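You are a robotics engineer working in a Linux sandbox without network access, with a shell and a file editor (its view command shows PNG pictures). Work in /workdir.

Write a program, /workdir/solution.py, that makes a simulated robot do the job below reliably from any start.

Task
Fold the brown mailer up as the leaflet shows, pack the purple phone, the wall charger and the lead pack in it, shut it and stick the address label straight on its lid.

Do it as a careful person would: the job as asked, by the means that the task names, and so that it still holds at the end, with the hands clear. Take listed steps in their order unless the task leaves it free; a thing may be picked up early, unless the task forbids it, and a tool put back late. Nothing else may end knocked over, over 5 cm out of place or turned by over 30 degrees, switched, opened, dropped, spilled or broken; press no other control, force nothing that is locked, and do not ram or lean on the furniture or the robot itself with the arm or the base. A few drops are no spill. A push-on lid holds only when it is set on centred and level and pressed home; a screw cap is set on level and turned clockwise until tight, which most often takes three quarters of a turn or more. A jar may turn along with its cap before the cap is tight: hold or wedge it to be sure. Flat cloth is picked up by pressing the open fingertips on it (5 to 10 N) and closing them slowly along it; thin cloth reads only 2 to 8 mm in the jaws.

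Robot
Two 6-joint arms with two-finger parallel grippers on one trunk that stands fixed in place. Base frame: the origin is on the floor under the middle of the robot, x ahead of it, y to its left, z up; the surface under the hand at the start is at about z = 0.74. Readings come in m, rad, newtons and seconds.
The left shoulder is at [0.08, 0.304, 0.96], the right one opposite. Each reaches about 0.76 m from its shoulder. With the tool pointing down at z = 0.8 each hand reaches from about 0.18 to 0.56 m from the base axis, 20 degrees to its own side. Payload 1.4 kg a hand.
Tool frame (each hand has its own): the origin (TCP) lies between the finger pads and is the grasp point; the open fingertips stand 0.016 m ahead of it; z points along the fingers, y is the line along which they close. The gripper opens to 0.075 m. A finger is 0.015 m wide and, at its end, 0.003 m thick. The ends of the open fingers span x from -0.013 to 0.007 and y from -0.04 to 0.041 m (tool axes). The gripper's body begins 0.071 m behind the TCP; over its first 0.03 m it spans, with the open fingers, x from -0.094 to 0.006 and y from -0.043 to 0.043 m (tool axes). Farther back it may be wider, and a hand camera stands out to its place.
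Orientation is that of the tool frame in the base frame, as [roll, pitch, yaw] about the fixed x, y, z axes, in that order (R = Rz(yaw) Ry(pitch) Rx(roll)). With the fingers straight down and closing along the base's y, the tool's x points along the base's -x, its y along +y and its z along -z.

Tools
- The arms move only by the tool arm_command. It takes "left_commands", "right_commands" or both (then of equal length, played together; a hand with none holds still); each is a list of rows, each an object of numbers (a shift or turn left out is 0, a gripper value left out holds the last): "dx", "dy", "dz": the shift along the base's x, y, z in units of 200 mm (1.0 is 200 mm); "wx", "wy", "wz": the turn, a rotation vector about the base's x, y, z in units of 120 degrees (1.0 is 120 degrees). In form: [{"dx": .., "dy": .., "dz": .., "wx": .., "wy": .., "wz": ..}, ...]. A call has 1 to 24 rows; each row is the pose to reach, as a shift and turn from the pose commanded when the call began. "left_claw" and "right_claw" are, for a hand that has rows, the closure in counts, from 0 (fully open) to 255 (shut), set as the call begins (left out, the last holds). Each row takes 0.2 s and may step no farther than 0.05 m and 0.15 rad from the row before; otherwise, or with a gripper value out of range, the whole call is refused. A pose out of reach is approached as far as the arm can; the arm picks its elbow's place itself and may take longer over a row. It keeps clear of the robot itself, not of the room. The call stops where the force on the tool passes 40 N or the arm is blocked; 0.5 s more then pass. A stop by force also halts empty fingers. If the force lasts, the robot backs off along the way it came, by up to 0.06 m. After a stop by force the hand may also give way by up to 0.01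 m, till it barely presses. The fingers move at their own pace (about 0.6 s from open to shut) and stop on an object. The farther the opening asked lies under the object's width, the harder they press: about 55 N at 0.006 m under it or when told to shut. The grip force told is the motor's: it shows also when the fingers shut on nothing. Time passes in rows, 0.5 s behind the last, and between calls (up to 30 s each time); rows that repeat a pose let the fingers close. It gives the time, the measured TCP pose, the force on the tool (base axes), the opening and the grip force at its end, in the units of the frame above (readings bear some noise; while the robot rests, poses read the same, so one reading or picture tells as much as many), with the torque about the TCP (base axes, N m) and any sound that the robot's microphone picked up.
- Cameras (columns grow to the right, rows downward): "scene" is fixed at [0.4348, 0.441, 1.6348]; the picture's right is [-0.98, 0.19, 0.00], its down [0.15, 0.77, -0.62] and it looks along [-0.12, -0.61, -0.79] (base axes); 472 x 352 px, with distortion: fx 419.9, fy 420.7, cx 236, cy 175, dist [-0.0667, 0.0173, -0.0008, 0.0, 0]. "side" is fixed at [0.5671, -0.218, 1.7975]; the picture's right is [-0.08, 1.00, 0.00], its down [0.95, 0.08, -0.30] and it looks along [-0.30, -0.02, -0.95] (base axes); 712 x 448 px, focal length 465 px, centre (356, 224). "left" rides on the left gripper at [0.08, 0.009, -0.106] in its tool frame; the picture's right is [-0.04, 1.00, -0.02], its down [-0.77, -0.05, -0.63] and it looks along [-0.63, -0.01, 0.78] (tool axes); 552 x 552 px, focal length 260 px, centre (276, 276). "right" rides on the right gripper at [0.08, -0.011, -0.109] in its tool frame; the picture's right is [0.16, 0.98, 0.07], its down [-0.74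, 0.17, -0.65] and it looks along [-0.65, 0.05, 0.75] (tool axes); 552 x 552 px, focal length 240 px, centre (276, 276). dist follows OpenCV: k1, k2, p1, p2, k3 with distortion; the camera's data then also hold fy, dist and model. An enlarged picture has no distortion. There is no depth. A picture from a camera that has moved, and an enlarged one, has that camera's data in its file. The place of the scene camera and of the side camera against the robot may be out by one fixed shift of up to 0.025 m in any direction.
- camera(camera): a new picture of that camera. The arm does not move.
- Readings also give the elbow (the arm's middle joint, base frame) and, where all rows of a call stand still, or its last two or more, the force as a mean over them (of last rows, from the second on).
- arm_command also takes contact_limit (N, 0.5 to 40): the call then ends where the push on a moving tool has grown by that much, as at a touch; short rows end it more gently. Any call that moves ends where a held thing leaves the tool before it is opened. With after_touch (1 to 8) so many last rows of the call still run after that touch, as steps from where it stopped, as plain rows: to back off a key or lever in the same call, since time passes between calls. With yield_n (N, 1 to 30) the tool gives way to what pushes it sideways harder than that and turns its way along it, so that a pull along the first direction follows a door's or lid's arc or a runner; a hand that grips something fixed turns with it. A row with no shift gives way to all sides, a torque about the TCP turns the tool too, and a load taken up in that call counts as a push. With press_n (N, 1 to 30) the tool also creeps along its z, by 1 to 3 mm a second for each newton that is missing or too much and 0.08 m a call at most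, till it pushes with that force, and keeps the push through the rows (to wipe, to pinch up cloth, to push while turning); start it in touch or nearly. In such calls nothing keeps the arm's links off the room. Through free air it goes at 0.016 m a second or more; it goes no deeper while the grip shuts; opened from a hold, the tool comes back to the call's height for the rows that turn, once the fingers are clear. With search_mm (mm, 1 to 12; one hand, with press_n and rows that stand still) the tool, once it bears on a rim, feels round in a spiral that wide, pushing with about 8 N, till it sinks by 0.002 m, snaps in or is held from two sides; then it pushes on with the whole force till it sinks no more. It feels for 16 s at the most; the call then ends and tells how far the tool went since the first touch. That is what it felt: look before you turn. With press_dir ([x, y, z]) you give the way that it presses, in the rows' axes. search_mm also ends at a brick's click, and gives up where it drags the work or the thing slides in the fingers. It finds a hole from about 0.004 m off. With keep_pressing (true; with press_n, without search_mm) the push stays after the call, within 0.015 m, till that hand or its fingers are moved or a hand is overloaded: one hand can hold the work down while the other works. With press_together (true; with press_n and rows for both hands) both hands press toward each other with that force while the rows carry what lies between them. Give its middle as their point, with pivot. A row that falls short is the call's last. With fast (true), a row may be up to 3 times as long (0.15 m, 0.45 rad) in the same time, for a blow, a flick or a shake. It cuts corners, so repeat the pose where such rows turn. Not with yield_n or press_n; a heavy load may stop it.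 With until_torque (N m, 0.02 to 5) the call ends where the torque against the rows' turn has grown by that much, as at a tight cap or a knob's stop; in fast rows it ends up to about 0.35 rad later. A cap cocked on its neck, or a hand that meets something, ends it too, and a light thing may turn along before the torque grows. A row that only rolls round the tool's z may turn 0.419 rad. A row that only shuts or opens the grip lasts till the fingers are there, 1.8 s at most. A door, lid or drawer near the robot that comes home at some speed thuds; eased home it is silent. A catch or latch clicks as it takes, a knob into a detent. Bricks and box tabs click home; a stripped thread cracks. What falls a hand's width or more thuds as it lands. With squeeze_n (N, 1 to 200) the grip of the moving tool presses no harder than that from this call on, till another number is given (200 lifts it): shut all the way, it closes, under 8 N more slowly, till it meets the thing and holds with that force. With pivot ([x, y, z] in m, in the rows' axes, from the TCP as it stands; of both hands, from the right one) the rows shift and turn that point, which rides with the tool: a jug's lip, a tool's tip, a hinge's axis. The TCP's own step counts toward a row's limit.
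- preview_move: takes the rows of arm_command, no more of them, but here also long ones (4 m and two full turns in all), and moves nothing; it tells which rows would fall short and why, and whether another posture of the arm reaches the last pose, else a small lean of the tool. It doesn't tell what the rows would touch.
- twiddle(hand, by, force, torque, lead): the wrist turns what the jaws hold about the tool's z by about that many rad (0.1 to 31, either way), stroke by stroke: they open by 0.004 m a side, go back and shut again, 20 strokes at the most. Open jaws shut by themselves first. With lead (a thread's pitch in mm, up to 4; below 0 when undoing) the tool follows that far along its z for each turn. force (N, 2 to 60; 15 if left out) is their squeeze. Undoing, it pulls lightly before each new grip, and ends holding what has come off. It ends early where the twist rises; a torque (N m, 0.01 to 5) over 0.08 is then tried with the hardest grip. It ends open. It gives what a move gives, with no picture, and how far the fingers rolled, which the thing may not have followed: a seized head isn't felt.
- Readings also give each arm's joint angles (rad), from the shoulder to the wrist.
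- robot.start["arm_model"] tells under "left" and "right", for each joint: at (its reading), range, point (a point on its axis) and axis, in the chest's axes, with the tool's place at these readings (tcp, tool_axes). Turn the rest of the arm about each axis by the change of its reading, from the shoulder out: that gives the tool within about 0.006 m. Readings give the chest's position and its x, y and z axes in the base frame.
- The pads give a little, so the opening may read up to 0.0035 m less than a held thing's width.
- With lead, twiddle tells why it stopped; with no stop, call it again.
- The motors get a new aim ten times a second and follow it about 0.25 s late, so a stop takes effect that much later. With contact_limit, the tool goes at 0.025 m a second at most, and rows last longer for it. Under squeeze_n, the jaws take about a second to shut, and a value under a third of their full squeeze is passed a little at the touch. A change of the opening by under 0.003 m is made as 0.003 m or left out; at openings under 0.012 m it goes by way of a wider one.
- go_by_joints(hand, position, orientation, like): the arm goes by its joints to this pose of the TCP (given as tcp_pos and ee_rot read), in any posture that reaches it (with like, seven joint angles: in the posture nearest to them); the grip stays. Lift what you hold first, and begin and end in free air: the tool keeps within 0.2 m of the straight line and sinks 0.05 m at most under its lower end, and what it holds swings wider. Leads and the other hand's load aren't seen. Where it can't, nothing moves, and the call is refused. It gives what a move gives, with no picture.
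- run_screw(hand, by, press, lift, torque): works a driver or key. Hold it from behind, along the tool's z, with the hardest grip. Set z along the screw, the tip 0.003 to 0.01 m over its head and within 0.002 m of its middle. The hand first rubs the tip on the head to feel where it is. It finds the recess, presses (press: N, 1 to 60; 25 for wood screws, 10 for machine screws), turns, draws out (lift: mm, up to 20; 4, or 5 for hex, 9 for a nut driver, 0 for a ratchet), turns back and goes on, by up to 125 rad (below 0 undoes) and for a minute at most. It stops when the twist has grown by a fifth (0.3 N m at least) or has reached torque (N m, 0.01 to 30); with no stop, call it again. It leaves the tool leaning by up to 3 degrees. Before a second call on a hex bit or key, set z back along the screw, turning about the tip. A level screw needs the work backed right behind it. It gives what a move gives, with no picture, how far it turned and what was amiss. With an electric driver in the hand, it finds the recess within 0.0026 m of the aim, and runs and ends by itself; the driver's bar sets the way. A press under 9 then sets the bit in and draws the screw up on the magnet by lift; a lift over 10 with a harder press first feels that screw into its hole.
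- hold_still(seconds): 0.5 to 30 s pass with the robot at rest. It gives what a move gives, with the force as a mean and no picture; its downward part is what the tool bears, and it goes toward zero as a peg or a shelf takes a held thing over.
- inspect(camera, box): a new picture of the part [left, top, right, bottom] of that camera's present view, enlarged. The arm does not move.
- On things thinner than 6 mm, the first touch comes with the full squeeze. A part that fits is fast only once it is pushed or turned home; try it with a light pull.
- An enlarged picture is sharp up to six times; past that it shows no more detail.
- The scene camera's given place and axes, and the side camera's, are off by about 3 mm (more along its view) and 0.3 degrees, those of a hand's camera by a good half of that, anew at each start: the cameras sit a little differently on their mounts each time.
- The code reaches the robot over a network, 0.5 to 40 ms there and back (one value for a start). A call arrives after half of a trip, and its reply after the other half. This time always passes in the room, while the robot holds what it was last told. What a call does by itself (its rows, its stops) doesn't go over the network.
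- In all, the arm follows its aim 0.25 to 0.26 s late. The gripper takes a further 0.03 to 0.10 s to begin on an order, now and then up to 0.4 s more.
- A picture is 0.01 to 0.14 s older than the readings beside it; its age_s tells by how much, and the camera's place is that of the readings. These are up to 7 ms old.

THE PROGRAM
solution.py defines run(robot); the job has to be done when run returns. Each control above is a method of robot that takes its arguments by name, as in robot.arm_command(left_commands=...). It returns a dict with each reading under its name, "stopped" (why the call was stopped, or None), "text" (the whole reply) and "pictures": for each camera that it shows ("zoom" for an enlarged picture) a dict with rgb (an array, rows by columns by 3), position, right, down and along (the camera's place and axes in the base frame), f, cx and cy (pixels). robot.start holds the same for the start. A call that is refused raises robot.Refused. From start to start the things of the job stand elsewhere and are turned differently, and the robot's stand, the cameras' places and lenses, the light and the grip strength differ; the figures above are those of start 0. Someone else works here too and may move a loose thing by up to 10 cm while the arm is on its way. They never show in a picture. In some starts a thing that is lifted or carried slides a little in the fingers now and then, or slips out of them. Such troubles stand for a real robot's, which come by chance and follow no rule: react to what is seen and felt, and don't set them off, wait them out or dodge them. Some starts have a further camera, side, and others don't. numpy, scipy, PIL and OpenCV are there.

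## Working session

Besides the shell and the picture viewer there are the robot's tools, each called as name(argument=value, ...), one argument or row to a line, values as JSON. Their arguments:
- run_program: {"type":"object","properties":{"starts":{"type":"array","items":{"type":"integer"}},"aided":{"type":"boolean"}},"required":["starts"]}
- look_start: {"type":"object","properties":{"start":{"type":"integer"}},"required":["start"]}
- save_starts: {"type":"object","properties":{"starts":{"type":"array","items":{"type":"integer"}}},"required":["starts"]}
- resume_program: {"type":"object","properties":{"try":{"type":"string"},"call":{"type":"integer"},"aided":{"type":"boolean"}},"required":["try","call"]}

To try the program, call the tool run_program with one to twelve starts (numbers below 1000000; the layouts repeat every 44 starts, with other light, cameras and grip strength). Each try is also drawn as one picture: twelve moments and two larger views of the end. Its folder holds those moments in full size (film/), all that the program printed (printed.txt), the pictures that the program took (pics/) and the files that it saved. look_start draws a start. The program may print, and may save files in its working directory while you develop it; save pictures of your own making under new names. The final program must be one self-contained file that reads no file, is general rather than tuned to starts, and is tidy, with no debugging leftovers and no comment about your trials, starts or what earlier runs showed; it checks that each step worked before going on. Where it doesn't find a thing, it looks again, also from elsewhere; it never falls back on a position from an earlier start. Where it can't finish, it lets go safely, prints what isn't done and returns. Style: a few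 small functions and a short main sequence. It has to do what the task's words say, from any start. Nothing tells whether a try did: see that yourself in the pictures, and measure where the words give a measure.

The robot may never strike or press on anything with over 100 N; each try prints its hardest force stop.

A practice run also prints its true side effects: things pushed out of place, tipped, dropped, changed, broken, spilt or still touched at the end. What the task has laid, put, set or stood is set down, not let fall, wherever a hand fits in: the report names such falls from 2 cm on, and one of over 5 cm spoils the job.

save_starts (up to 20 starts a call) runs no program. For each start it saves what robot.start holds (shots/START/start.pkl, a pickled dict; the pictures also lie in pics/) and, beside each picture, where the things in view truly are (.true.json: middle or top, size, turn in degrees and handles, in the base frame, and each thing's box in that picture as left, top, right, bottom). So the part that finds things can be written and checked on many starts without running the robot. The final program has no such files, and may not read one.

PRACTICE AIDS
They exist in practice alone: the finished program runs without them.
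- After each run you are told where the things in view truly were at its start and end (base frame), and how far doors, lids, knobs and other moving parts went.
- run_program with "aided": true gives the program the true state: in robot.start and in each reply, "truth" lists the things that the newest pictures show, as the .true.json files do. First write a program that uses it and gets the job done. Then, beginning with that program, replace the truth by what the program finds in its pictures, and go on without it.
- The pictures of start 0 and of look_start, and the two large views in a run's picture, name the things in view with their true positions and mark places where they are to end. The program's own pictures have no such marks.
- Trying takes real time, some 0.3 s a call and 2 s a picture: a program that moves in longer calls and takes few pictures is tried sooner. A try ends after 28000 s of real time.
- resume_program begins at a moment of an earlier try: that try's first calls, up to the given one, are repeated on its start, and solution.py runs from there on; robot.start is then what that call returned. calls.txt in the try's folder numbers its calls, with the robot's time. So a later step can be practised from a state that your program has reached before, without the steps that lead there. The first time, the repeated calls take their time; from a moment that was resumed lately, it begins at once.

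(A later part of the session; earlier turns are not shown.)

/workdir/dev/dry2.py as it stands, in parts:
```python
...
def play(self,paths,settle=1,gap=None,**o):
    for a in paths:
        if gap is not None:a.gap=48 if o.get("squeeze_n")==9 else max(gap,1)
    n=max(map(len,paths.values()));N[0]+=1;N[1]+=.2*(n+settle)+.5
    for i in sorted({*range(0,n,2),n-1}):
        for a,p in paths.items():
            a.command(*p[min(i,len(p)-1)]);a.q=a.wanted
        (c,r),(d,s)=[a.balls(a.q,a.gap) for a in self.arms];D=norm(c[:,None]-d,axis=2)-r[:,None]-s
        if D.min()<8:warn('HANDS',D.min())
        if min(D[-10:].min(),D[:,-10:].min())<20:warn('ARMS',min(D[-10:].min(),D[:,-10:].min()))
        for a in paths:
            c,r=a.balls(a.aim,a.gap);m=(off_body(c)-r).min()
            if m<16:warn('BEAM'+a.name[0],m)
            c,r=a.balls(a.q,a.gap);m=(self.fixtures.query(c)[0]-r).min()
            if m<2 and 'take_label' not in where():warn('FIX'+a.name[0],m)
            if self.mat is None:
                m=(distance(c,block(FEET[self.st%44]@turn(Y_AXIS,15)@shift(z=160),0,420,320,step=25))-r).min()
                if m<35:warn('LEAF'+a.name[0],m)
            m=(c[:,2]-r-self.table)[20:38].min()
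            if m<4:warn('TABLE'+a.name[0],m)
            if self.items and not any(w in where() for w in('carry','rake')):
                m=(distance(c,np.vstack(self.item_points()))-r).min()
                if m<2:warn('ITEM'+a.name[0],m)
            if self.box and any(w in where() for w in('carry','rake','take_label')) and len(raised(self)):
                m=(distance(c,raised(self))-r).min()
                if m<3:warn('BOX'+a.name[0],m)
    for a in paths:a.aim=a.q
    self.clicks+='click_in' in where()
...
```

```bash
cd /workdir && sed -i 's/a.gap=48 if o.get("squeeze_n")==9 else/a.gap=48 if o.get("squeeze_n") in (9,18) else/' dev/dry2.py && grep -n "squeeze_n" src/*.py && ./build && (timeout 570 ./py dev/dry2.py ALL > /tmp/dry_all.txt 2>&1 &) ; cat src/1_geometry.py src/2_arms.py src/3_cameras.py
```

```text
src/6_bench.py:70:        self.grip(max(gap, *(arm.gap + 14 for arm in arms)), *arms, squeeze_n=200)
src/90_things.py:45:            bench.grip(0, arm, settle=7, squeeze_n=9 if name == "lead pack" else 18)
src/90_things.py:53:    bench.grip(arm.gap + 14, arm, squeeze_n=200)
"""Folds the mailer, packs the three things, shuts the lid and sticks the label on.

Lengths are in mm, forces in N, joint angles in rad and all other angles in degrees.
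"""
import re
from contextlib import suppress
from itertools import product

import cv2
import numpy as np
from scipy.optimize import least_squares
from scipy.spatial import cKDTree
from scipy.spatial.transform import Rotation


class Trouble(Exception):
    """A step did not work."""


def require(condition, otherwise):
    if not condition:
        raise Trouble(otherwise)


# ---------------------------------------------------------------- geometry

X_AXIS, Y_AXIS, UP = np.eye(3)
LEVEL = X_AXIS + Y_AXIS
inv = np.linalg.inv
norm = np.linalg.norm
rad = np.radians


def sin(degrees):
    return np.sin(rad(degrees))


def cos(degrees):
    return np.cos(rad(degrees))


def unit(v):
    return np.asarray(v, float) / (norm(v, axis=-1, keepdims=True) + 1e-12)


def dot(a, b):
    return (a * b).sum(-1)


def rot(v):
    return cv2.Rodrigues(np.asarray(v, float))[0]


def rotvec(R):
    return Rotation.from_matrix(R).as_rotvec()


def frame(R, p=(0, 0, 0)):
    M = np.eye(4)
    M[:3, :3], M[:3, 3] = R, p
    return M


def shift(x=0.0, y=0.0, z=0.0):
    return frame(np.eye(3), (x, y, z))


def turn(axis, degrees, about=(0, 0, 0)):
    R = rot(unit(axis) * rad(degrees))
    return frame(R, np.asarray(about) - R @ about)


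def nudge(v):
    """The pose made of a shift and a rotation vector."""
    return frame(rot(v[3:]), v[:3])


def offset(A, B):
    """Shift and rotation vector that lead from pose A to pose B."""
    return np.r_[B[:3, 3] - A[:3, 3], rotvec(B[:3, :3] @ A[:3, :3].T)]


def apart(A, B, lever=150):
    """How far two poses differ, with their turn counted at the end of a lever."""
    return norm(offset(A, B) * np.repeat([1, lever], 3))


def between(A, B, t):
    step = offset(A, B) * t
    return frame(rot(step[3:]) @ A[:3, :3], A[:3, 3] + step[:3])


def apply(M, points):
    return np.asarray(points, float) @ M[:3, :3].T + M[:3, 3]


def yaw(M):
    return np.degrees(np.arctan2(M[1, 0], M[0, 0]))


def grid(*axes):
    return np.stack(np.meshgrid(*axes, indexing="ij"), -1)


def sample(image, pixels):
    """An image's values at (column, row) positions; zero outside it."""
    flat = np.float32(pixels).reshape(len(pixels), -1, 2)
    return cv2.remap(image, flat, None, cv2.INTER_LINEAR).reshape(pixels.shape[:-1] + image.shape[2:])


# ---------------------------------------------------------------- arms

JOINTS = [0, 1, 3, 4, 5, 6]
TIP = shift(z=16)
STIFFNESS = np.array([80, 80, 80, 10, 10, 10.0])
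FRICTION = np.array([7, 4, 6, 9, 10, 10]) * 1e-3
FRICTION_PER_NM = np.array([0, 1.85, 2, 10, 8, 0]) * 1e-3
DROOP = np.array([0, -3, -3, 0, 0, 0]) * 1e-3
FLEX = np.array([0, 1, 1, 5, 1, 0]) * 1e-3
BACKLASH = np.array([4, 1.2, 0.5, 0.9, 1.1, 1.2]) * 1e-3
LINK_MASS = np.array([1.4, 1.0, 0.45, 0.4, 0.7])
STRETCHED = np.array([0.005, 0.005, 0.55, 0.005, 0.005, 0.005])
PACE = np.array([1.6, 1.6, 1.2, 1, 1, 0.8])
BEAM = np.array([145, 440, 30])
NO_PUSH, NO_LOAD = np.zeros(3), np.zeros((0, 4))
# Ends of a call after which the move can go on: card that slips on a finger, or a pose that is all but reached.
HARMLESS = r"left the tool|short by 0\.0(0[0-6])? m and 0\.0([0-5]\d*)? rad"
# The hand as balls: x, y, z, radius.
FINGER = np.array([(x, r - 2, -h, r) for h, r, xs in ((3, 4, [0]), (20, 6, [0, -20]), (40, 8, [0, -20, -38]),
                                                      (66, 11, [-3, -28, -55, -82])) for x in xs])
PALM = np.array([(x, y, -89, 13) for x in (-84, -56, -28, -2) for y in (-35, 0, 35)]
                + [(-44, 0, z, 31) for z in (-120, -150, -182)]
                + [(10, 0, -122, 9), (45, 0, -122, 9), (84, 0, -126, 20)])


class Arm:
    """One arm. Poses are those of the point between the fingertips."""

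    def __init__(self, start, name):
        model = start["arm_model"][name]
        chest = np.array(start["chest position"])
        self.name = name
        self.side = 1 if name == "right" else -1
        self.zero = np.array(model["at"])[JOINTS]
        self.low, self.high = np.array(model["range"])[JOINTS].T
        self.points = (np.array(model["point"])[JOINTS] + chest) * 1e3
        self.axes = unit(np.array(model["axis"])[JOINTS])
        axes = Rotation.from_matrix(np.array(model["tool_axes"]).T).as_matrix()
        self.tool = frame(axes, (np.array(model["tcp"]) + chest) * 1e3) @ TIP
        self.offsets, self.mount = np.zeros(6), np.eye(4)
        self.read(start)
        self.sent, self.adrift = self.tcp, False
        self.aim = self.wanted = self.q
        self.way, self.push = np.zeros(6), NO_PUSH
        self.load, self.source = NO_LOAD, None

    def read(self, reply):
        R = Rotation.from_euler("xyz", reply[self.name + "_ee_rot"]).as_matrix()
        self.locate(frame(R, np.array(reply[self.name + "_tcp_pos"]) * 1e3))
        self.gap = reply[self.name + "_finger_gap"] * 1e3
        self.squeeze = reply[self.name + "_grasp_force"]

    def locate(self, tcp):
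        self.tcp, self.q = tcp, self.inverse(tcp @ TIP)[0]

    def chain(self, q):
        """The tip's pose by the joint angles, with each joint's axis and a point on it."""
        R, p, axes, points = np.eye(3), np.zeros(3), [], []
        for axis, point, angle in zip(self.axes, self.points, q - self.zero):
            axes.append(R @ axis)
            points.append(R @ point + p)
            R = R @ rot(axis * angle)
            p = points[-1] - R @ point
        return frame(R, p) @ self.tool, np.array(axes), np.array(points)

    def inverse(self, pose):
        """Joint angles for a tip pose, with the elbow up, and by how much it is out of reach."""
        wrist = apply(pose, (-44, 0, -182.3)) - (60, -300.1 * self.side, 960)
        heading = np.arctan2(wrist[1], wrist[0])
        axes = rot(-heading * UP) @ pose[:3, :3]
        pitch, swivel = np.arctan2(axes[0, 2], axes[2, 2]) % (2 * np.pi), -np.arcsin(np.clip(axes[1, 2], -1, 1))
        roll = (rot(pitch * Y_AXIS) @ rot(swivel * X_AXIS)).T @ axes[:, 0]
        out, up = norm(wrist[:2]) - 20 - 74 * np.sin(pitch), wrist[2] - 74 * np.cos(pitch)
        span = np.clip(np.hypot(out, up), 20, 510)
        elbow = np.arccos((span ** 2 - 264 ** 2 - 252.3 ** 2) / (2 * 264 * 252.3))
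        shoulder = np.arctan2(out, up) - np.arctan2(252.3 * np.sin(elbow), 264 + 252.3 * np.cos(elbow))
        elbow += 0.2404
        q = (self.side * heading, shoulder, elbow, pitch - shoulder - elbow,
             np.pi / 2 + self.side * swivel, self.side * np.arctan2(roll[1], roll[0]))
        return np.array(q), np.hypot(out, up) - 510

    def levers(self, q):
        """Torque on each joint for a force at the tip."""
        M, axes, points = self.chain(q)
        return np.cross(axes, M[:3, 3] - points) * 1e-3

    def weight(self, q):
        """Torque of the arm's own weight on each joint."""
        M, axes, p = self.chain(q)
        centres = np.array([*(p[1:4] + p[2:5]) / 2, p[5], apply(M, (-44, 0, -116))])
        borne = np.triu(np.tile(LINK_MASS, (6, 1)), -1)
        moments = borne @ centres - borne.sum(1)[:, None] * p
        return 9.81e-3 * (moments[:, 0] * axes[:, 1] - moments[:, 1] * axes[:, 0])

    def sag(self, q, way=0):
        """What load and play add to the motors' angles."""
        return FLEX * self.weight(q) - BACKLASH * way

    @property
    def links(self):
        return self.q + self.sag(self.q, np.clip((self.aim - self.q) / 0.008, -1, 1))

    def forward(self, links):
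        return self.mount @ self.chain(links + self.offsets)[0]

    @property
    def pose(self):
        return self.forward(self.links)

    @property
    def goal(self):
        return self.forward(self.wanted + self.sag(self.wanted))

    @property
    def force(self):
        """What the fingertips press with, by how far the joints fall short."""
        scale = 1 / (STIFFNESS * (FRICTION + FRICTION_PER_NM * np.abs(self.weight(self.q))))
        torque = STIFFNESS * (self.wanted - self.q)
        return self.push + np.linalg.lstsq(self.levers(self.q) * scale[:, None], torque * scale, rcond=None)[0]

    def solve(self, goal):
        """Motor angles for a true pose, and about how many mm of reach are to spare."""
        q, miss = self.inverse(inv(self.mount) @ goal)
        q = q - self.offsets - self.sag(q)
        return q, min(-miss, 200 * np.minimum(q - self.low, self.high - q).min())

    def posture(self, goal):
        """Motor angles for a true pose; at the end of its reach the hand gives up a little of its tilt."""
        def miss(angles):
            return offset(self.forward(angles + self.sag(angles)), goal) * np.repeat([1, 40], 3)

        q, spare = self.solve(goal)
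        if spare < 0:
            bounds = self.low + STRETCHED, self.high - 0.005
            q = least_squares(miss, np.clip(q, *bounds), bounds=bounds, method="dogbox", max_nfev=12).x
            require(norm(miss(q)) < 9, f"the {self.name} hand is {-spare:.0f} mm short of its goal")
        return q

    def balls(self, q, gap, as_read=False):
        """Centres and radii of balls that fill the hand and the arm: truly, or as the controller has them."""
        M, _, p = self.chain(q if as_read else q + self.offsets)
        finger = FINGER + (0, gap / 2, 0, 0)
        parts = np.vstack([finger, finger * (1, -1, 1, 1), PALM, self.load])
        centres = np.vstack([apply(M, parts[:, :3]), p[4], np.linspace(p[3], p[2], 6), np.linspace(p[2], p[1], 6)[1:4]])
        radii = np.r_[parts[:, 3], 42, 42, 32, 32, 36, 45, 50, 40, 36, 36]
        return centres if as_read else apply(self.mount, centres), radii

    def command(self, q, push):
        """The TCP pose to send so that the soft, sticky joints come to q and press with push."""
        levers = self.levers(q)
        torque = levers @ push
        self.way = np.clip(self.way + (q - self.wanted) / 0.002 + levers @ (push - self.push) / 0.2, -1, 1)
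        band = FRICTION + FRICTION_PER_NM * np.abs(self.weight(q) - torque) + BACKLASH
        aim = q + 0.9 * band * self.way + DROOP + torque / STIFFNESS
        self.wanted, self.push = q, push
        self.aim = np.clip(aim, self.low + 0.005, self.high - 0.005)
        return self.chain(self.aim)[0] @ inv(TIP)


def hand(point, camera, lean=0.0, toward=0.0):
    """Fingers down at a point, the camera's side at one azimuth, the wrist leaning toward another."""
    return shift(*point) @ turn((-sin(toward), cos(toward), 0), lean) @ turn(UP, camera) @ turn(X_AXIS, 180)


def down(newtons):
    return -newtons * UP


def off_body(points):
    """Distance from the beam that carries the arms, or from the post on it."""
    beam = norm(np.maximum(np.abs(points - (0, 0, 820)) - BEAM, 0), axis=1)
    return np.minimum(beam, norm(points[:, :2] + (60, 0), axis=1) - 70)


def curve(start, end, bows, step):
    """Joint angles along a smooth path that bows away from the straight one."""
    knots = np.linspace(start, end, 4) + np.vstack([np.zeros(6), bows, np.zeros(6)])
    count = 4 + int(norm(np.diff(knots, axis=0) * PACE, axis=1).sum() / step)
    t = (1 - np.cos(np.pi * np.arange(1, count + 1) / count)) / 2
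    return np.array([(1 - t) ** 3, 3 * t * (1 - t) ** 2, 3 * t * t * (1 - t), t ** 3]).T @ knots


def way_out(arm, clearance):
    """Joint angles along the short straight way that best backs a hand off what it is close to."""
    ends = [arm.solve(shift(*35 * unit(np.array(way))) @ arm.goal)[0] for way in product((-1, 0, 1), repeat=3) if any(way)]
    return max((np.linspace(arm.wanted, end, 4) for end in ends), key=lambda path: sum(map(clearance, path)))


class Rig:
    """Both arms, moved along joint paths."""

    def __init__(self, robot):
        self.robot = robot
        self.left, self.right = self.arms = [Arm(robot.start, name) for name in ("left", "right")]
        self.table = 740.0
        self.clicks = 0

    def arm(self, side):
        return self.arms[side > 0]

    def take(self, reply):
        self.clicks += reply["text"].count("click")
        for arm in self.arms:
            arm.read(reply)

    def restate(self, arm, tcp):
        """Sends the commanded pose outright: rows only count from the last one, which a stop changes."""
        arm.sent, angles = tcp, Rotation.from_matrix(tcp[:3, :3]).as_euler("xyz")
        with suppress(self.robot.Refused):
            self.take(self.robot.go_by_joints(hand=arm.name, position=list(tcp[:3, 3] / 1e3),
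                                              orientation=list(angles), like=list(np.insert(arm.q, 2, 0))))

    def send(self, poses, options):
        """One call with these TCP poses; returns how many were done, and why not all."""
        for arm in poses:
            steps = [offset(arm.sent, pose) / np.repeat([200, rad(120)], 3) for pose in poses[arm]]
            options[arm.name + "_commands"] = [dict(zip("dx dy dz wx wy wz".split(), s.tolist())) for s in steps]
        reply = self.robot.arm_command(fast=True, **options)
        self.take(reply)
        problem = reply["stopped"] or "".join(re.findall(".*out of reach.*", reply["text"]))
        done = int([*re.findall(r"row (\d+)", problem), len(steps)][0])
        for arm in self.arms:
            if "now the measured one" in reply["text"]:
                arm.sent, arm.adrift = arm.tcp, True
            elif arm in poses:
                arm.sent, arm.adrift = poses[arm][done - 1], arm.adrift or bool(problem)
                if problem and not re.search(HARMLESS, problem):
                    self.restate(arm, arm.tcp)
        return done - bool(reply["stopped"]), problem

    def play(self, paths, settle=1, gap=None, **options):
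        """Runs, for each arm, a list of (joint angles, push); the fingers go to the gap as it begins."""
        count = max(map(len, paths.values())) + settle
        for arm in paths:
            if gap is not None:
                options[arm.name + "_claw"] = int(round(255 * (1 - min(gap, 75) / 75)))
            if not arm.push.any():
                arm.way = np.clip(arm.way + (arm.wanted - arm.q) / 0.002, -1, 1)
        first, breaks = 0, 0
        while first < count:
            rows = range(first, min(first + 24, count))
            poses = {arm: [arm.command(*path[min(i, len(path) - 1)]) for i in rows] for arm, path in paths.items()}
            done, problem = self.send(poses, options)
            first, breaks = first + done, breaks + bool(problem)
            if problem and "left the tool" in problem:
                paths = {arm: paths.get(arm, [(arm.wanted, arm.push)]) for arm in self.arms}
            if breaks > 3 or problem and not re.search(HARMLESS, problem):
                for arm in self.arms:
                    if arm.adrift:
                        arm.wanted, arm.aim, arm.push = arm.q, arm.q, NO_PUSH
                raise Trouble(problem)

    def move(self, routes, speed=80.0, settle=1, **options):
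        """Straight lines through poses, or (pose, push) pairs; the arms keep in step."""
        paths = {arm: [] for arm in routes}
        last = {arm: (arm.goal, arm.push) for arm in routes}
        for i in range(max(map(len, routes.values()))):
            stops = {arm: route[min(i, len(route) - 1)] for arm, route in routes.items()}
            stops = {arm: stop if isinstance(stop, tuple) else (stop, NO_PUSH) for arm, stop in stops.items()}
            count = 1
            for arm, (pose, push) in stops.items():
                way = offset(last[arm][0], pose)
                joints = np.abs(arm.solve(pose)[0] - arm.solve(last[arm][0])[0]).max()
                count = max(count, max(norm(way[:3]), 80 * joints) / (0.2 * speed), norm(way[3:]) / 0.15,
                            norm(push - last[arm][1]) / 3)
            for (arm, (pose, push)), t in product(stops.items(), np.linspace(0, 1, int(np.ceil(count)) + 1)[1:]):
                paths[arm].append((arm.posture(between(last[arm][0], pose, t)), last[arm][1] * (1 - t) + push * t))
            last = stops
        self.play(paths, settle, **options)

    def grip(self, gap, *arms, settle=2, **options):
        self.play({arm: [(arm.wanted, arm.push)] for arm in arms}, settle, gap, **options)

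    def grip_card(self, *arms):
        self.grip(0, *arms)
        require(min(arm.gap for arm in arms) > 0.45, "the fingers missed the card")

    def room(self, arm, gap, obstacles):
        """A function that tells by how much a posture stays clear of everything."""
        things = cKDTree(obstacles)
        other = self.arm(-arm.side)
        others, widths = other.balls(other.q, other.gap)

        def clearance(q):
            if (q < arm.low - 0.04).any() or (q > arm.high + 0.04).any():
                return -100
            centres, radii = arm.balls(q, gap)
            arms = (norm(centres[:, None] - others, axis=2) - widths).min(1) - 15
            free = [things.query(centres)[0], centres[:, 2] - self.table, off_body(centres) - 20, arms]
            shoulder = norm(centres[:-9] - arm.points[1], axis=1) - radii[:-9] - 85
            return min((np.min(free, 0) - radii).min(), shoulder.min())
        return clearance

    def swing(self, arm, goal, obstacles, gap=None):
        """Through free air, by the joints and round whatever is in the way."""
        if arm.adrift:
            self.restate(arm, arm.sent)
            arm.adrift = False
        clearance = self.room(arm, max(arm.gap, gap or 0), obstacles)
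        lead = way_out(arm, clearance) if clearance(arm.wanted) < 18 else [arm.wanted]
        start, end = lead[-1], arm.posture(goal)
        ends = np.array([clearance(start), clearance(end)]) - 2
        random, least = np.random.default_rng(0), np.inf
        for spread in np.linspace(0, 1, 150):
            bows = spread * (random.normal(0, 0.8, (2, 6)) / PACE + (0, -0.5, -0.3, 0, 0, 0))
            path = curve(start, end, bows, 0.07)
            needed = np.minimum((ends + 40 * norm((path[:, None] - (start, end)) * PACE, axis=2)).min(1), 30)
            lack = max(need - clearance(q) for q, need in zip(path, needed))
            if lack < least:
                least, best = lack, bows
            if least <= 10 * spread:
                break
        require(least <= 25, f"the {arm.name} arm finds no free way")
        cramped = len(lead) > 1 and gap is not None and abs(gap - arm.gap) > 2
        self.play({arm: [(q, NO_PUSH) for q in (*lead[1:], *curve(start, end, best, 0.17))]}, 2, None if cramped else gap)
        require(apart(arm.pose, arm.goal) < 30, f"the {arm.name} arm is held up")
        if cramped:
            self.grip(gap, arm, settle=1)


# ---------------------------------------------------------------- cameras

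# Colours as log(red / green) + i log(blue / green): hue, its tolerance and the least saturation.
HUES = {"card": (-56, 30, 0.14), "mat": (-158, 42, 0.14), "phone": (65, 27, 0.25), "lead pack": (142, 34, 0.3)}
CARD_TONES = np.array([0.17, 0, -0.25])


def chroma_of(tones):
    return tones[..., 0] - tones[..., 1] + 1j * (tones[..., 2] - tones[..., 1])


class View:
    """A picture, with its camera's true pose and what the arms hide of it."""

    def __init__(self, picture, pose, palette, balls):
        self.pose, self.focal = pose, picture["f"]
        self.eye = pose[:3, 3]
        self.centre = np.array([picture["cx"], picture["cy"]]) - 0.5
        self.rgb = cv2.GaussianBlur(np.float32(picture["rgb"]), (0, 0), 0.7) + 8
        self.paint(*palette)
        rows, columns = self.card.shape
        pixels = grid(np.arange(0, rows + 4, 4), np.arange(0, columns + 4, 4))[..., ::-1]
        rays = unit(np.insert(pixels - self.centre, 2, self.focal, -1))
        self.sight = np.full(rays.shape[:2], 1e4, np.float32)
        for centre, radius in zip(apply(inv(pose), balls[0]), balls[1] + 3):
            if norm(centre) > radius + 8:
                covered = rays @ centre > np.sqrt(centre @ centre - radius ** 2)
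                self.sight[covered] = np.minimum(self.sight[covered], norm(centre) - radius)
        self.sight = cv2.erode(self.sight, np.ones((3, 3)), borderValue=0)

    def paint(self, tint, mat):
        """Takes the camera's tint out of all but burnt-out pixels, and notes the mat's colour if that is known."""
        glare = np.clip((self.rgb.min(2, keepdims=True) - 235) / 20, 0, 1)
        self.tones, self.mat = (np.log(self.rgb) - np.float32(tint)) * (1 - glare) + 0.5 * glare, mat
        self.card = self.shows("card")

    def palette(self, card, mat):
        """The camera's tint and the mat's colour, from points on the card and on the mat."""
        card, mat = (np.median(sample(np.log(self.rgb), self.project(points)), 0) for points in (card, mat))
        return card - CARD_TONES, chroma_of(mat - card + CARD_TONES)

    def shows(self, kind):
        """For each pixel, how well it has this colour (0 to 1)."""
        (_, green, blue), chroma = np.moveaxis(self.tones, -1, 0), chroma_of(self.tones)
        if kind == "thing":
            return np.clip(1 - self.card - self.shows("mat"), 0, 1)
        if kind in ("white", "pale"):
            return np.clip(np.minimum((0.2 - np.abs(chroma)) * 12, (blue + (0.05 if kind == "white" else 0.7)) * 6), 0, 1)
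        if kind == "dark":
            return np.clip(np.minimum((0.3 - np.abs(chroma - 0.15j)) * 12, (-0.2 - green) * 6), 0, 1)
        hue, tolerance, saturation = HUES[kind]
        if self.mat and kind == "mat":
            hue, tolerance = np.angle(self.mat, deg=True), 28
        error = np.abs(np.angle(chroma * np.exp(-1j * rad(hue)), deg=True))
        fit = np.minimum((tolerance - error) / 16, (np.abs(chroma) - saturation) * 12)
        if self.mat and kind == "lead pack":
            fit = np.minimum(fit, (np.abs(chroma - self.mat) - 0.27) * 8)
        return np.float32(np.clip(0.5 + fit, 0, 1))

    def project(self, points):
        local = (points - self.eye) @ self.pose[:3, :3]
        return self.centre + self.focal * local[..., :2] / np.maximum(local[..., 2:], 1)

    def sees(self, points):
        rays = self.eye - points
        free = sample(self.sight, self.project(points) / 4) > norm(rays, axis=-1)
        for height in (790, 850):
            share = np.clip((height - points[..., 2:]) / np.maximum(rays[..., 2:], 1), 0, 1)
            free &= (np.abs(points + share * rays)[..., :2] > BEAM[:2]).any(-1)
        return free

    def card_edges(self, points, along, across, bare, radius):
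        """Looks across expected edges of card for real ones: how far off they are, and how clear.

        bare tells for each whether no other card should lie behind it.
        """
        ticks = np.arange(-14, 15)
        steps = np.maximum(radius / 11, 0.8 * norm(points - self.eye, axis=1) / self.focal)[:, None]
        spots = points[:, None] + (ticks * steps)[..., None] * across[:, None]
        lanes = [self.project(spots + k * along[:, None]) for k in (-1.2, 0, 1.2)]
        rgb, card = (np.mean([sample(image, lane) for lane in lanes], 0) for image in (self.rgb, self.card))
        slope = norm(rgb[:, 3:-1] - rgb[:, 1:-3], axis=2)
        before, peak, after = slope[:, :-2], slope[:, 1:-1], slope[:, 2:]
        misses = (ticks[3:-3] + 0.5 * (after - before) / np.maximum(2 * peak - before - after, 1e-3)) * steps
        clear = np.clip(peak / norm(rgb[:, 3:-3] + 10, axis=2) * 12 - 0.4, 0, 1) * (peak >= np.maximum(before, after))
        free = self.sees(spots)
        clear *= card[:, :-6] * (1 - card[:, 6:] * bare[:, None]) * free[:, :-6] * free[:, 6:]
        clear *= np.clip(1 - (misses / np.maximum(radius, 2 * steps)) ** 2 / 1.5, 0, 1)
        best = np.arange(len(points)), clear.argmax(1)
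        return misses[best], clear[best]


def told_pose(picture):
    axes = Rotation.from_matrix(np.transpose([picture[key] for key in ("right", "down", "along")]))
    return frame(axes.as_matrix(), np.array(picture["position"]) * 1e3)


class Cameras:
    """Takes pictures and puts right what the cameras' data are out by."""

    def __init__(self, rig):
        self.rig = rig
        self.first = rig.robot.start["pictures"]
        self.carriers = {arm.name: arm for arm in rig.arms}
        self.fixed = [name for name in self.first if name not in self.carriers]
        self.trusted = list(self.first)
        self.palettes = {name: (np.zeros(3), None) for name in self.first}
        self.fixes = {name: np.eye(4) for name in self.first}
        self.seats = {name: told_pose(picture) for name, picture in self.first.items()}
        for name, arm in self.carriers.items():
            self.seats[name] = inv(arm.tcp @ TIP) @ self.seats[name]

    def pose(self, name):
        carrier = self.carriers[name].pose if name in self.carriers else np.eye(4)
        return carrier @ self.seats[name] @ self.fixes[name]

    def look(self, name, points=None):
        """A new view, enlarged on the given points."""
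        first = self.first[name]
        size = np.array(first["rgb"].shape[1::-1])
        low, high = 0 * size, size
        if points is not None:
            local = apply(inv(self.pose(name)), points)
            pixels = (first["cx"], first["cy"]) + first["f"] * local[:, :2] / np.maximum(local[:, 2:], 1)
            low = np.clip(pixels.min(0) - 16, 0, size - 40)
            high = np.clip(pixels.max(0) + 16, low + 40, size)
        picture = self.rig.robot.inspect(camera=name, box=[int(v) for v in (*low, *high)])["pictures"]["zoom"]
        if name in self.carriers:
            self.carriers[name].locate(told_pose(picture) @ inv(TIP @ self.seats[name]))
        balls = [np.concatenate(parts) for parts in zip(*(arm.balls(arm.q, arm.gap) for arm in self.rig.arms))]
        return View(picture, self.pose(name), self.palettes[name], balls)

    def views(self, points, afar=False):
        """New views from all cameras, or only from the fixed ones; these are enlarged on the points."""
        return [self.look(name, points if name in self.fixed else None)
                for name in self.trusted if name in self.fixed or not afar]
```

```bash
cd /workdir && cat src/4_mailer.py src/5_survey.py
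```

```text
# ---------------------------------------------------------------- the mailer
# Its own axes: x to the right, y toward the lid, z up from the table. The flat blank's right
# half is described (side 1); the left half (side -1) is its mirror image.

MID = 0.8
HINGES = {"front": ("base", -X_AXIS, (0, -56)), "back": ("base", X_AXIS, (0, 56)),
          "lid": ("back", X_AXIS, (0, 118)), "tuck": ("lid", X_AXIS, (0, 227.7)),
          "front_ear": ("front", -Y_AXIS, (88.4, 0)), "back_ear": ("back", -Y_AXIS, (88.4, 0)),
          "wing": ("lid", -Y_AXIS, (82.4, 0)), "outer": ("base", -Y_AXIS, (90.7, 0)),
          "top": ("outer", -Y_AXIS, (152.8, 0)), "inner": ("top", -Y_AXIS, (157.5, 0))}
EAR = [(88.4, 58), (136, 58), (140, 62), (140, 100.3), (115, 114.5), (88.4, 116)]
OUTLINES = {"base": [(90.7, -56), (90.7, 56)],
            "front": [(2, -106.7), (5.3, -108), (9.3, -112), (11, -117.6), (88.4, -117.6), (88.4, -56)],
            "back": [(88.4, 56), (88.4, 118)],
            "lid": [(82.4, 118), (82.4, 227.7)],
            "tuck": [(78.3, 227.7), (78.3, 262), (76.7, 270.4), (71.9, 277.6), (64.7, 282.3), (56.3, 284)],
            "front_ear": [(x, -y) for x, y in EAR[::-1]],
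            "back_ear": EAR,
            "wing": [(82.4, 120.4), (91, 121.3), (98.5, 124.2), (108.7, 131.2), (119.6, 142.3), (128, 153),
                     (136, 165.8), (136, 203.4), (82.4, 222.6)],
            "outer": [(90.7, -56.8), (152.8, -56.8), (152.8, 56.8), (90.7, 56.8)],
            "top": [(152.8, -53.7), (157.5, -53.5), (157.5, 53.5), (152.8, 53.7)],
            "inner": [(157.5, -53.5), (217.4, -50.5), (217.4, -41), (219.4, -38.5), (219.4, -21), (217.4, -18.5),
                      (217.4, 18.5), (219.4, 21), (219.4, 38.5), (217.4, 41), (217.4, 50.5), (157.5, 53.5)]}
SPINE = ("base", "front", "back", "lid", "tuck")
SIDE_WALL = ("front_ear", "back_ear", "outer", "top", "inner")
PARTS = [(panel, side) for panel in OUTLINES for side in ((1,) if panel in SPINE else (1, -1))]
CORNER = np.array([-225, -125])


def part(panel, side=1):
    return PARTS.index((panel, 1 if panel in SPINE else side))


def lineage(panel):
    """The hinges from the base out to a panel."""
    return [] if panel == "base" else lineage(HINGES[panel][0]) + [panel]


def fold(panel, *degrees):
    """Where a panel's flat coordinates go, given the angles of its lineage."""
    if panel == "base":
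        return np.eye(4)
    parent, axis, point = HINGES[panel]
    return fold(parent, *degrees[:-1]) @ turn(axis, degrees[-1], (*point, MID))


class Panel:
    """One panel's shape: as a picture, as points spread over it, and as points along its rim."""

    def __init__(self, name):
        corners = np.array(OUTLINES[name])
        if name in SPINE:
            corners = np.vstack([corners, corners[::-1] * (-1, 1)])
        self.mask = cv2.fillPoly(np.zeros((840, 900), np.uint8), [np.int32(2 * (corners - CORNER) + 0.5)], 1)
        corners = np.insert(corners, 2, MID, 1)
        rim = [(a + (b - a) * (i + 0.5) / count, unit(b - a)) for a, b in zip(corners, np.roll(corners, -1, 0))
               for count in [int(norm(b - a) / 5)] for i in range(count)]
        self.rim, self.along = np.moveaxis(np.array(rim), 1, 0)
        inside = grid(np.arange(-220, 220, 8), np.arange(-120, 290, 8), [MID]).reshape(-1, 3)
        self.points = np.vstack([corners, self.rim, inside[self.covers(inside)]])

    def covers(self, points):
        return sample(self.mask, 2 * (points[:, :2] - CORNER)) > 0


PANELS = {name: Panel(name) for name in OUTLINES}
CUT = {name: ~np.any([other.covers(beyond * (side, 1, 1)) for other in PANELS.values() for side in (1, -1)], 0)
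       for name, panel in PANELS.items() for beyond in [panel.rim + np.cross(panel.along, UP)]}


class Mailer:
    """Where the mailer is believed to be and how it is folded."""

    def __init__(self, pose, angles=None):
        self.pose = pose
        self.angles = np.zeros(len(PARTS)) if angles is None else angles.copy()
        self.latched = []

    def angle(self, panel, side=1):
        return self.angles[part(panel, side)]

    def lid(self):
        """The lid's angle as it would be on an upright back wall."""
        return self.angle("back") + self.angle("lid") - 89

    def roll(self, side):
        """How far the inner wall is folded over against the outer one."""
        return self.angle("top", side) + self.angle("inner", side)

    def is_rolled(self, side):
        return self.angle("outer", side) > 75 and self.roll(side) > 140

    def frame(self, panel, side=1):
        return self.pose @ np.diag([side, 1, 1, 1]) @ fold(panel, *(self.angle(p, side) for p in lineage(panel)))

    def points(self):
        return np.vstack([apply(self.frame(*p), PANELS[p[0]].points) for p in PARTS])

    def hinge(self, panel, side):
        """A hinge's axis and a point on it."""
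        parent, axis, point = HINGES[panel]
        M = self.frame(parent, side)
        return side * M[:3, :3] @ axis, apply(M, (*point, MID))

    def rim(self, panel, side):
        """Points on a panel's rim, each with the directions along it and out from it, and the face's normal."""
        M, shape = self.frame(panel, side), PANELS[panel]
        directions = (shape.along, np.cross(shape.along, UP), np.tile(UP, (len(shape.rim), 1)))
        return np.stack([apply(M, shape.rim), *(d @ M[:3, :3].T for d in directions)], 1)

    def trace(self, eye, points, parts):
        """For rays through points: how far before the point they first meet card, and its normal."""
        lead, normals = np.full(len(points), -np.inf), np.zeros((len(points), 3))
        for panel, side in parts:
            M = self.frame(panel, side)
            origin, rays = apply(inv(M), eye), (points - eye) @ M[:3, :3]
            share = (MID - origin[2]) / (rays[:, 2] + 1e-9)
            here = (1 - share) * norm(rays, axis=1)
            first = (share > 0) & (here > lead) & PANELS[panel].covers(origin + share[:, None] * rays)
            lead[first], normals[first] = here[first], M[:3, 2]
        return lead, normals

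    def edges(self, view, rim, radius, outline=False, parts=PARTS):
        """Which rim points should show as edges, their way across the view, their miss, and how clear they are."""
        points, along, out, normal = np.moveaxis(rim, 1, 0)
        rays = unit(points - view.eye)
        across = unit(np.cross(along, rays))
        across *= np.sign(dot(across, out))[:, None]
        behind, facing = self.trace(view.eye, points + 3 * across, parts)
        bare = np.isinf(behind)
        shown = view.sees(points) & (self.trace(view.eye, points, parts)[0] < 3) & (np.abs(dot(rays, normal)) > 0.1)
        shown &= (np.abs(dot(rays, along)) < 0.95) & ((behind < -8) | (np.abs(dot(facing, normal)) < 0.8))
        shown &= bare | (not outline)
        if not shown.any():
            return shown, across[shown], np.zeros(0), np.zeros(0)
        points = points + MID * np.abs(dot(across, normal))[:, None] * across
        return shown, across[shown], *view.card_edges(points[shown], along[shown], across[shown], bare[shown], radius)

    def scan(self, views, panel, side):
        """Sets one hinge to the angle at which the cut edges of all that it carries show best."""
        axis, point = self.hinge(panel, side)
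        carried = [p for p in PARTS if panel in lineage(p[0]) and part(panel, p[1]) == part(panel, side)]
        others = [p for p in PARTS if p not in carried]
        rim = np.vstack([self.rim(*p)[CUT[p[0]]] for p in carried])
        changes = np.arange(-40, 92 if panel == "lid" else 116, 2.5) - self.angle(panel, side)
        changes -= changes[np.abs(changes).argmin()]
        rim[:, 0] -= point
        rims = np.vstack([rim @ rot(axis * rad(change)).T for change in changes])
        rims[:, 0] += point
        inside = rims[:, 0] - 8 * rims[:, 2]
        votes = np.zeros(len(rims))
        for view in views:
            shown, _, _, clear = self.edges(view, rims, 3, parts=others)
            votes[shown] += clear - 0.3
            votes -= view.sees(inside) * (1 - sample(cv2.dilate(view.card, np.ones((7, 7))), view.project(inside)))
        votes = votes.reshape(len(changes), -1).sum(1) - 1.5 * np.sqrt(np.abs(changes))
        self.angles[part(panel, side)] += changes[votes.argmax()]

    def fit(self, views, radii, leeway, give, outline=False):
        """Draws pose and hinges onto the edges in the views; returns how many edge points agree, and what share.

        leeway and give tell how far the pose and the hinges may be from what was believed.
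        """
        spread = np.r_[leeway[:3], rad(leeway[3:]), rad(give * np.ones(len(PARTS)))[1:], [1.0] * 3 * len(views)]
        moved = np.zeros(len(spread))
        for radius in radii:
            rims = [self.rim(*p) for p in PARTS]
            carried = np.repeat([[h in [part(name, side) for name in lineage(panel)] for h in range(1, len(PARTS))]
                                 for panel, side in PARTS], [len(rim) for rim in rims], 0)
            axes, pivots = np.moveaxis(np.array([self.hinge(*p) for p in PARTS[1:]]), 1, 0)
            rim, found = np.vstack(rims), []
            for view, own in zip(views, np.eye(len(views))):
                shown, across, miss, clear = self.edges(view, rim, radius, outline)
                points = rim[shown, 0]
                hinges = dot(np.cross(axes, points[:, None] - pivots), across[:, None]) * carried[shown]
                found.append(np.c_[across, np.cross(points - self.pose[:3, 3], across), hinges,
                                   np.kron(own, across), miss, clear])
            found = np.vstack(found)
            slopes, miss, clear = found[:, :-2] * spread, found[:, -2], found[:, -1]
            step = np.zeros(len(spread))
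            for scale in radius * np.array([1, 0.5, 0.3, 0.2, 0.2]):
                weighted = slopes.T * clear / (scale ** 2 + (slopes @ step - miss) ** 2) / 6
                step = np.linalg.solve(weighted @ slopes + np.eye(len(step)), weighted @ miss - moved)
            agree = (clear > 0.3) & (np.abs(slopes @ step - miss) < 1.2)
            count = 5 + len(PARTS)
            moved[:count] += step[:count]
            step *= spread
            self.pose = frame(rot(step[3:6]) @ self.pose[:3, :3], self.pose[:3, 3] + step[:3])
            self.angles[1:] += np.degrees(step[6:count])
        return agree.sum(), agree.sum() / max(len(agree), 1)

    def track(self, views, table, guesses):
        """Follows the mailer from guesses at its hinges, or else seeks it nearby; returns the share of edges that agree."""
        random, believed, best = np.random.default_rng(0), self.pose, (0, 0, self.pose, self.angles)
        locked = [side in self.latched and panel in SIDE_WALL or len(self.latched) == 2 and panel in ("front", "back")
                  for panel, side in PARTS]
        for spread in np.linspace(0, 1, 25):
            x, y, angle = random.normal(0, (50, 50, 12)) * np.sqrt(spread)
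            for guess in guesses:
                self.pose, self.angles = shift(x, y) @ believed @ turn(UP, angle), np.where(locked, 90, guess)
                self.fit(views, (30, 20, 12, 7), (20, 20, 0.7, 0.5, 0.5, 8), np.where(locked, 0.3, 10), outline=True)
                for hinge, fast in zip(PARTS, locked):
                    if hinge[0] not in ("base", "top") and not fast:
                        self.scan(views, *hinge)
                count, share = self.fit(views, (6, 4, 2.5, 2), (5, 5, 0.7, 0.5, 0.5, 3), np.where(locked, 0.3, 5))
                if count * share > best[0] and share > 0.3:
                    best = count * share, share, self.pose, self.angles
            if best[1] > 0.5:
                break
        _, share, pose, self.angles = best
        self.pose = shift(*pose[:2, 3], table) @ turn(UP, yaw(pose))
        return share


# ---------------------------------------------------------------- finding things

MAT, LEAFLET = np.array([456, 736]), (420, 320)
BLANK_MIDDLE = shift(y=70)
BLANK = Mailer(np.eye(4)).points()
# Colour, length, width and height of the things to pack, in the order in which they are stacked.
ITEMS = {"phone": ("phone", 112, 48, 15), "lead pack": ("lead pack", 70, 48, 16), "charger": ("white", 56, 34, 16)}
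LABEL_HEIGHT, LABEL_PLACE = 75, shift(30, 0, 64)
# How far an arm's joint offsets, its mount (shift, tilt) and its camera's seat may be from what is read.
ARM_ERRORS = np.r_[0.02, 0.008, 0.008, [0.03] * 3, [7] * 3, 0.006, 0.008, [2.5] * 3, [0.002] * 3]


def block(pose, *size, step=12):
    """Points that fill a block about a pose."""
    return apply(pose, grid(*(np.linspace(-s / 2, s / 2, int(np.ceil(s / step)) + 1) for s in size)).reshape(-1, 3))


def distance(points, others):
    return cKDTree(others).query(points)[0]


def surroundings(shape, near, far):
    """Points in a band round a flat shape."""
    points = block(shift(*shape.mean(0)), *np.ptp(shape[:, :2], axis=0) * 1.2 + 2 * far, 0, step=near)
    return points[np.abs(distance(points, shape) - (near + far) / 2) < (far - near) / 2]


ROUND_BLANK = surroundings(BLANK, 7, 25)


def cells_about(pose, length, width, step):
    return apply(pose, grid(np.arange(-length / 2, length / 2, step), np.arange(-width / 2, width / 2, step), [0])[:, :, 0])


def from_above(views, colour, cells):
    """How much each cell has a colour, in the views that see it; steep views count more."""
    weights = [view.sees(cells) * unit(view.eye - cells)[..., 2] ** 2 for view in views]
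    shown = [sample(view.shows(colour), view.project(cells)) for view in views]
    return np.float32(np.sum(np.multiply(weights, shown), 0) / np.maximum(np.sum(weights, 0), 0.02))


def match(cells, evidence, inside, outside, angles, allowed=True):
    """The score and pose at which evidence is highest inside a shape and lowest outside it."""
    x, y = cells[1, 0] - cells[0, 0], cells[0, 1] - cells[0, 0]
    axes = unit(np.array([x, y, np.cross(x, y)])).T
    reach = int(norm(np.vstack([inside, outside]), axis=1).max() / norm(x)) + 1
    best = (-np.inf, None)
    for angle in angles:
        kernel = np.zeros((2 * reach + 1,) * 2, np.float32)
        for points, sign in ((inside, 1), (outside, -1)):
            at = apply(turn(UP, angle), points)[:, :2] / norm(x) + reach + 0.5
            np.add.at(kernel, tuple(np.int32(at.T)), sign / len(points))
        scores = cv2.filter2D(np.float32(evidence), -1, kernel, borderType=cv2.BORDER_CONSTANT)
        _, score, _, at = cv2.minMaxLoc(scores * allowed)
        if score > best[0]:
            best = score, frame(axes, cells[at[::-1]]) @ turn(UP, angle)
    return best


def find_blank(view, height):
    cells = cells_about(shift(450, -60, height), 900, 1320, 6)
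    evidence = sum(weight * from_above([view], kind, cells) for kind, weight in (("card", 1), ("thing", 0.3), ("mat", -1)))
    return match(cells, evidence, BLANK, ROUND_BLANK, range(0, 360, 4))


def find_mat(views, height):
    cells = cells_about(shift(450, -60, height), 1000, 1400, 5)
    mat = block(np.eye(4), *MAT, 0, step=5)
    border = mat[(np.abs(mat[:, :2]) > MAT / 2 - 30).any(1)]
    return match(cells, from_above(views, "mat", cells), border, surroundings(mat, 5, 30), range(-60, 60))


def find_leaflet(views, mat):
    """Points on the leaflet and under its stand; its foot is about on the mat's far edge."""
    cells = cells_about(mat @ shift(MAT[0] / 2), 240, 900, 2.5)
    margin, before = (block(shift(x), 8, LEAFLET[0], 0, step=2) for x in (6, -6))
    foot = match(cells, from_above(views, "pale", cells), margin, before, np.arange(-12, 12, 0.5))[1]
    return np.vstack([block(foot @ turn(Y_AXIS, 15) @ shift(z=LEAFLET[1] / 2), 0, *LEAFLET),
                      block(foot @ shift(55), 110, LEAFLET[0] + 30, 0)])


def find_item(views, name, cells, allowed, *more):
    """The score and pose, with x along it, of one of the things to pack, by its colour and any more that are given."""
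    def evidence(points, power):
        return np.mean([np.minimum(from_above(views, kind, points - 6 * UP), from_above(views, kind, points + 6 * UP)) ** power
                        for kind in (colour, *more)], 0)

    colour, length, width, _ = ITEMS[name]
    shape = block(np.eye(4), length - 2, width - 2, 0, step=2)
    pattern = shape, surroundings(shape, 2, 12), range(0, 180, 3)
    score, pose = match(cells, evidence(cells, 1), *pattern, allowed)
    near = cells_about(shift(*pose[:3, 3]), 200, 200, 2)
    return score, match(near, evidence(near, 3), *pattern, norm(near - pose[:3, 3], axis=2) < 22)[1]


def label_shape():
    """Points that fill the label, and those of its white margin."""
    label = block(np.eye(4), 59, 84, 0, step=1)
    return label, label[(np.abs(label[:, :2]) > (24, 37)).any(1)]


def find_feeder(views, mat):
    """The score and rough pose of the label on its dark feeder, with its y pointing into that."""
    (label, margin), feeder = label_shape(), block(shift(y=45), 110, 100, 0, step=1)
    cells = cells_about(mat @ shift(z=LABEL_HEIGHT), *MAT + 240, 3)
    evidence = from_above(views, "white", cells) - from_above(views, "dark", cells)
    return match(cells, evidence, margin, feeder[distance(feeder, label) > 0.9], range(0, 360, 4))


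def find_label(views, about, size):
    """The score and exact pose of the label near a pose, by the view that shows it best."""
    (label, margin), cells = label_shape(), cells_about(about, size, size, 1.2)
    band = surroundings(label, 1, 7)
    return max((match(cells, from_above([view], "white", cells), margin, band, range(-30, 31)) for view in views),
               key=lambda found: found[0])


def fit_blank(view, pose):
    """The flat blank's exact pose as one view has it, or None."""
    blank = Mailer(pose)
    for radii in ((45, 30, 18, 10), (5, 3), (2,), (2,)):
        count, share = blank.fit([view], radii, (40, 40, 20, 4, 4, 8), 0.001, outline=True)
    return blank.pose if count > 90 and share > 0.55 else None


def sighting_poses(rig, arm, seat, target, obstacles, count=9):
    """Poses, as unlike each other as may be, from which the hand's camera sees a target past the fingers."""
    random, clearance, options = np.random.default_rng(0), rig.room(arm, 0, obstacles), []
    for camera, lean, toward, away in random.uniform((0, 0, 0, 290), (360, 55, 360, 380), (2500, 4)):
        pose = hand(target, camera, lean, toward) @ shift(*-apply(seat, away * unit((0, -0.3, 1))))
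        q, spare = arm.solve(pose)
        if spare > 25 and (pose @ seat)[2, 3] - target[2] > 0.72 * away and clearance(q) > 45:
            options.append((pose, q))
    chosen = options[:1]
    while options and len(chosen) < count:
        chosen.append(max(options, key=lambda option: min(norm(option[1] - q) for _, q in chosen)))
    return [pose for pose, q in sorted(chosen, key=lambda option: option[1][5])]


def calibrate(cameras, sightings, blank):
    """Fits the arms' errors to sightings of the blank; returns the blank's pose and each sighting's misfit."""
    def placed(errors):
        return shift(*errors[-4:-1] * 100) @ blank @ turn(UP, errors[-1] * 30)

    def misfits(errors):
        for arm, own in zip(cameras.rig.arms, errors[:-4].reshape(2, -1) * ARM_ERRORS):
            arm.offsets = own[:6]
            arm.mount = shift(*arm.points[0]) @ nudge(np.r_[own[6:10], own[10] - 0.012, 0]) @ shift(*-arm.points[0])
            cameras.fixes[arm.name] = nudge(own[11:])
        truly = placed(errors)
        return np.array([offset(arm.forward(links) @ cameras.seats[arm.name] @ cameras.fixes[arm.name], truly @ eye)
                         for arm, links, eye in sightings]) * np.repeat([1, 300], 3)

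    errors = np.zeros(2 * len(ARM_ERRORS) + 4)
    for loss in ("linear", "soft_l1"):
        errors = least_squares(lambda e: np.r_[misfits(e).ravel(), 0.35 * e], errors, loss=loss, max_nfev=25).x
    return placed(errors), norm(misfits(errors), axis=1)
```

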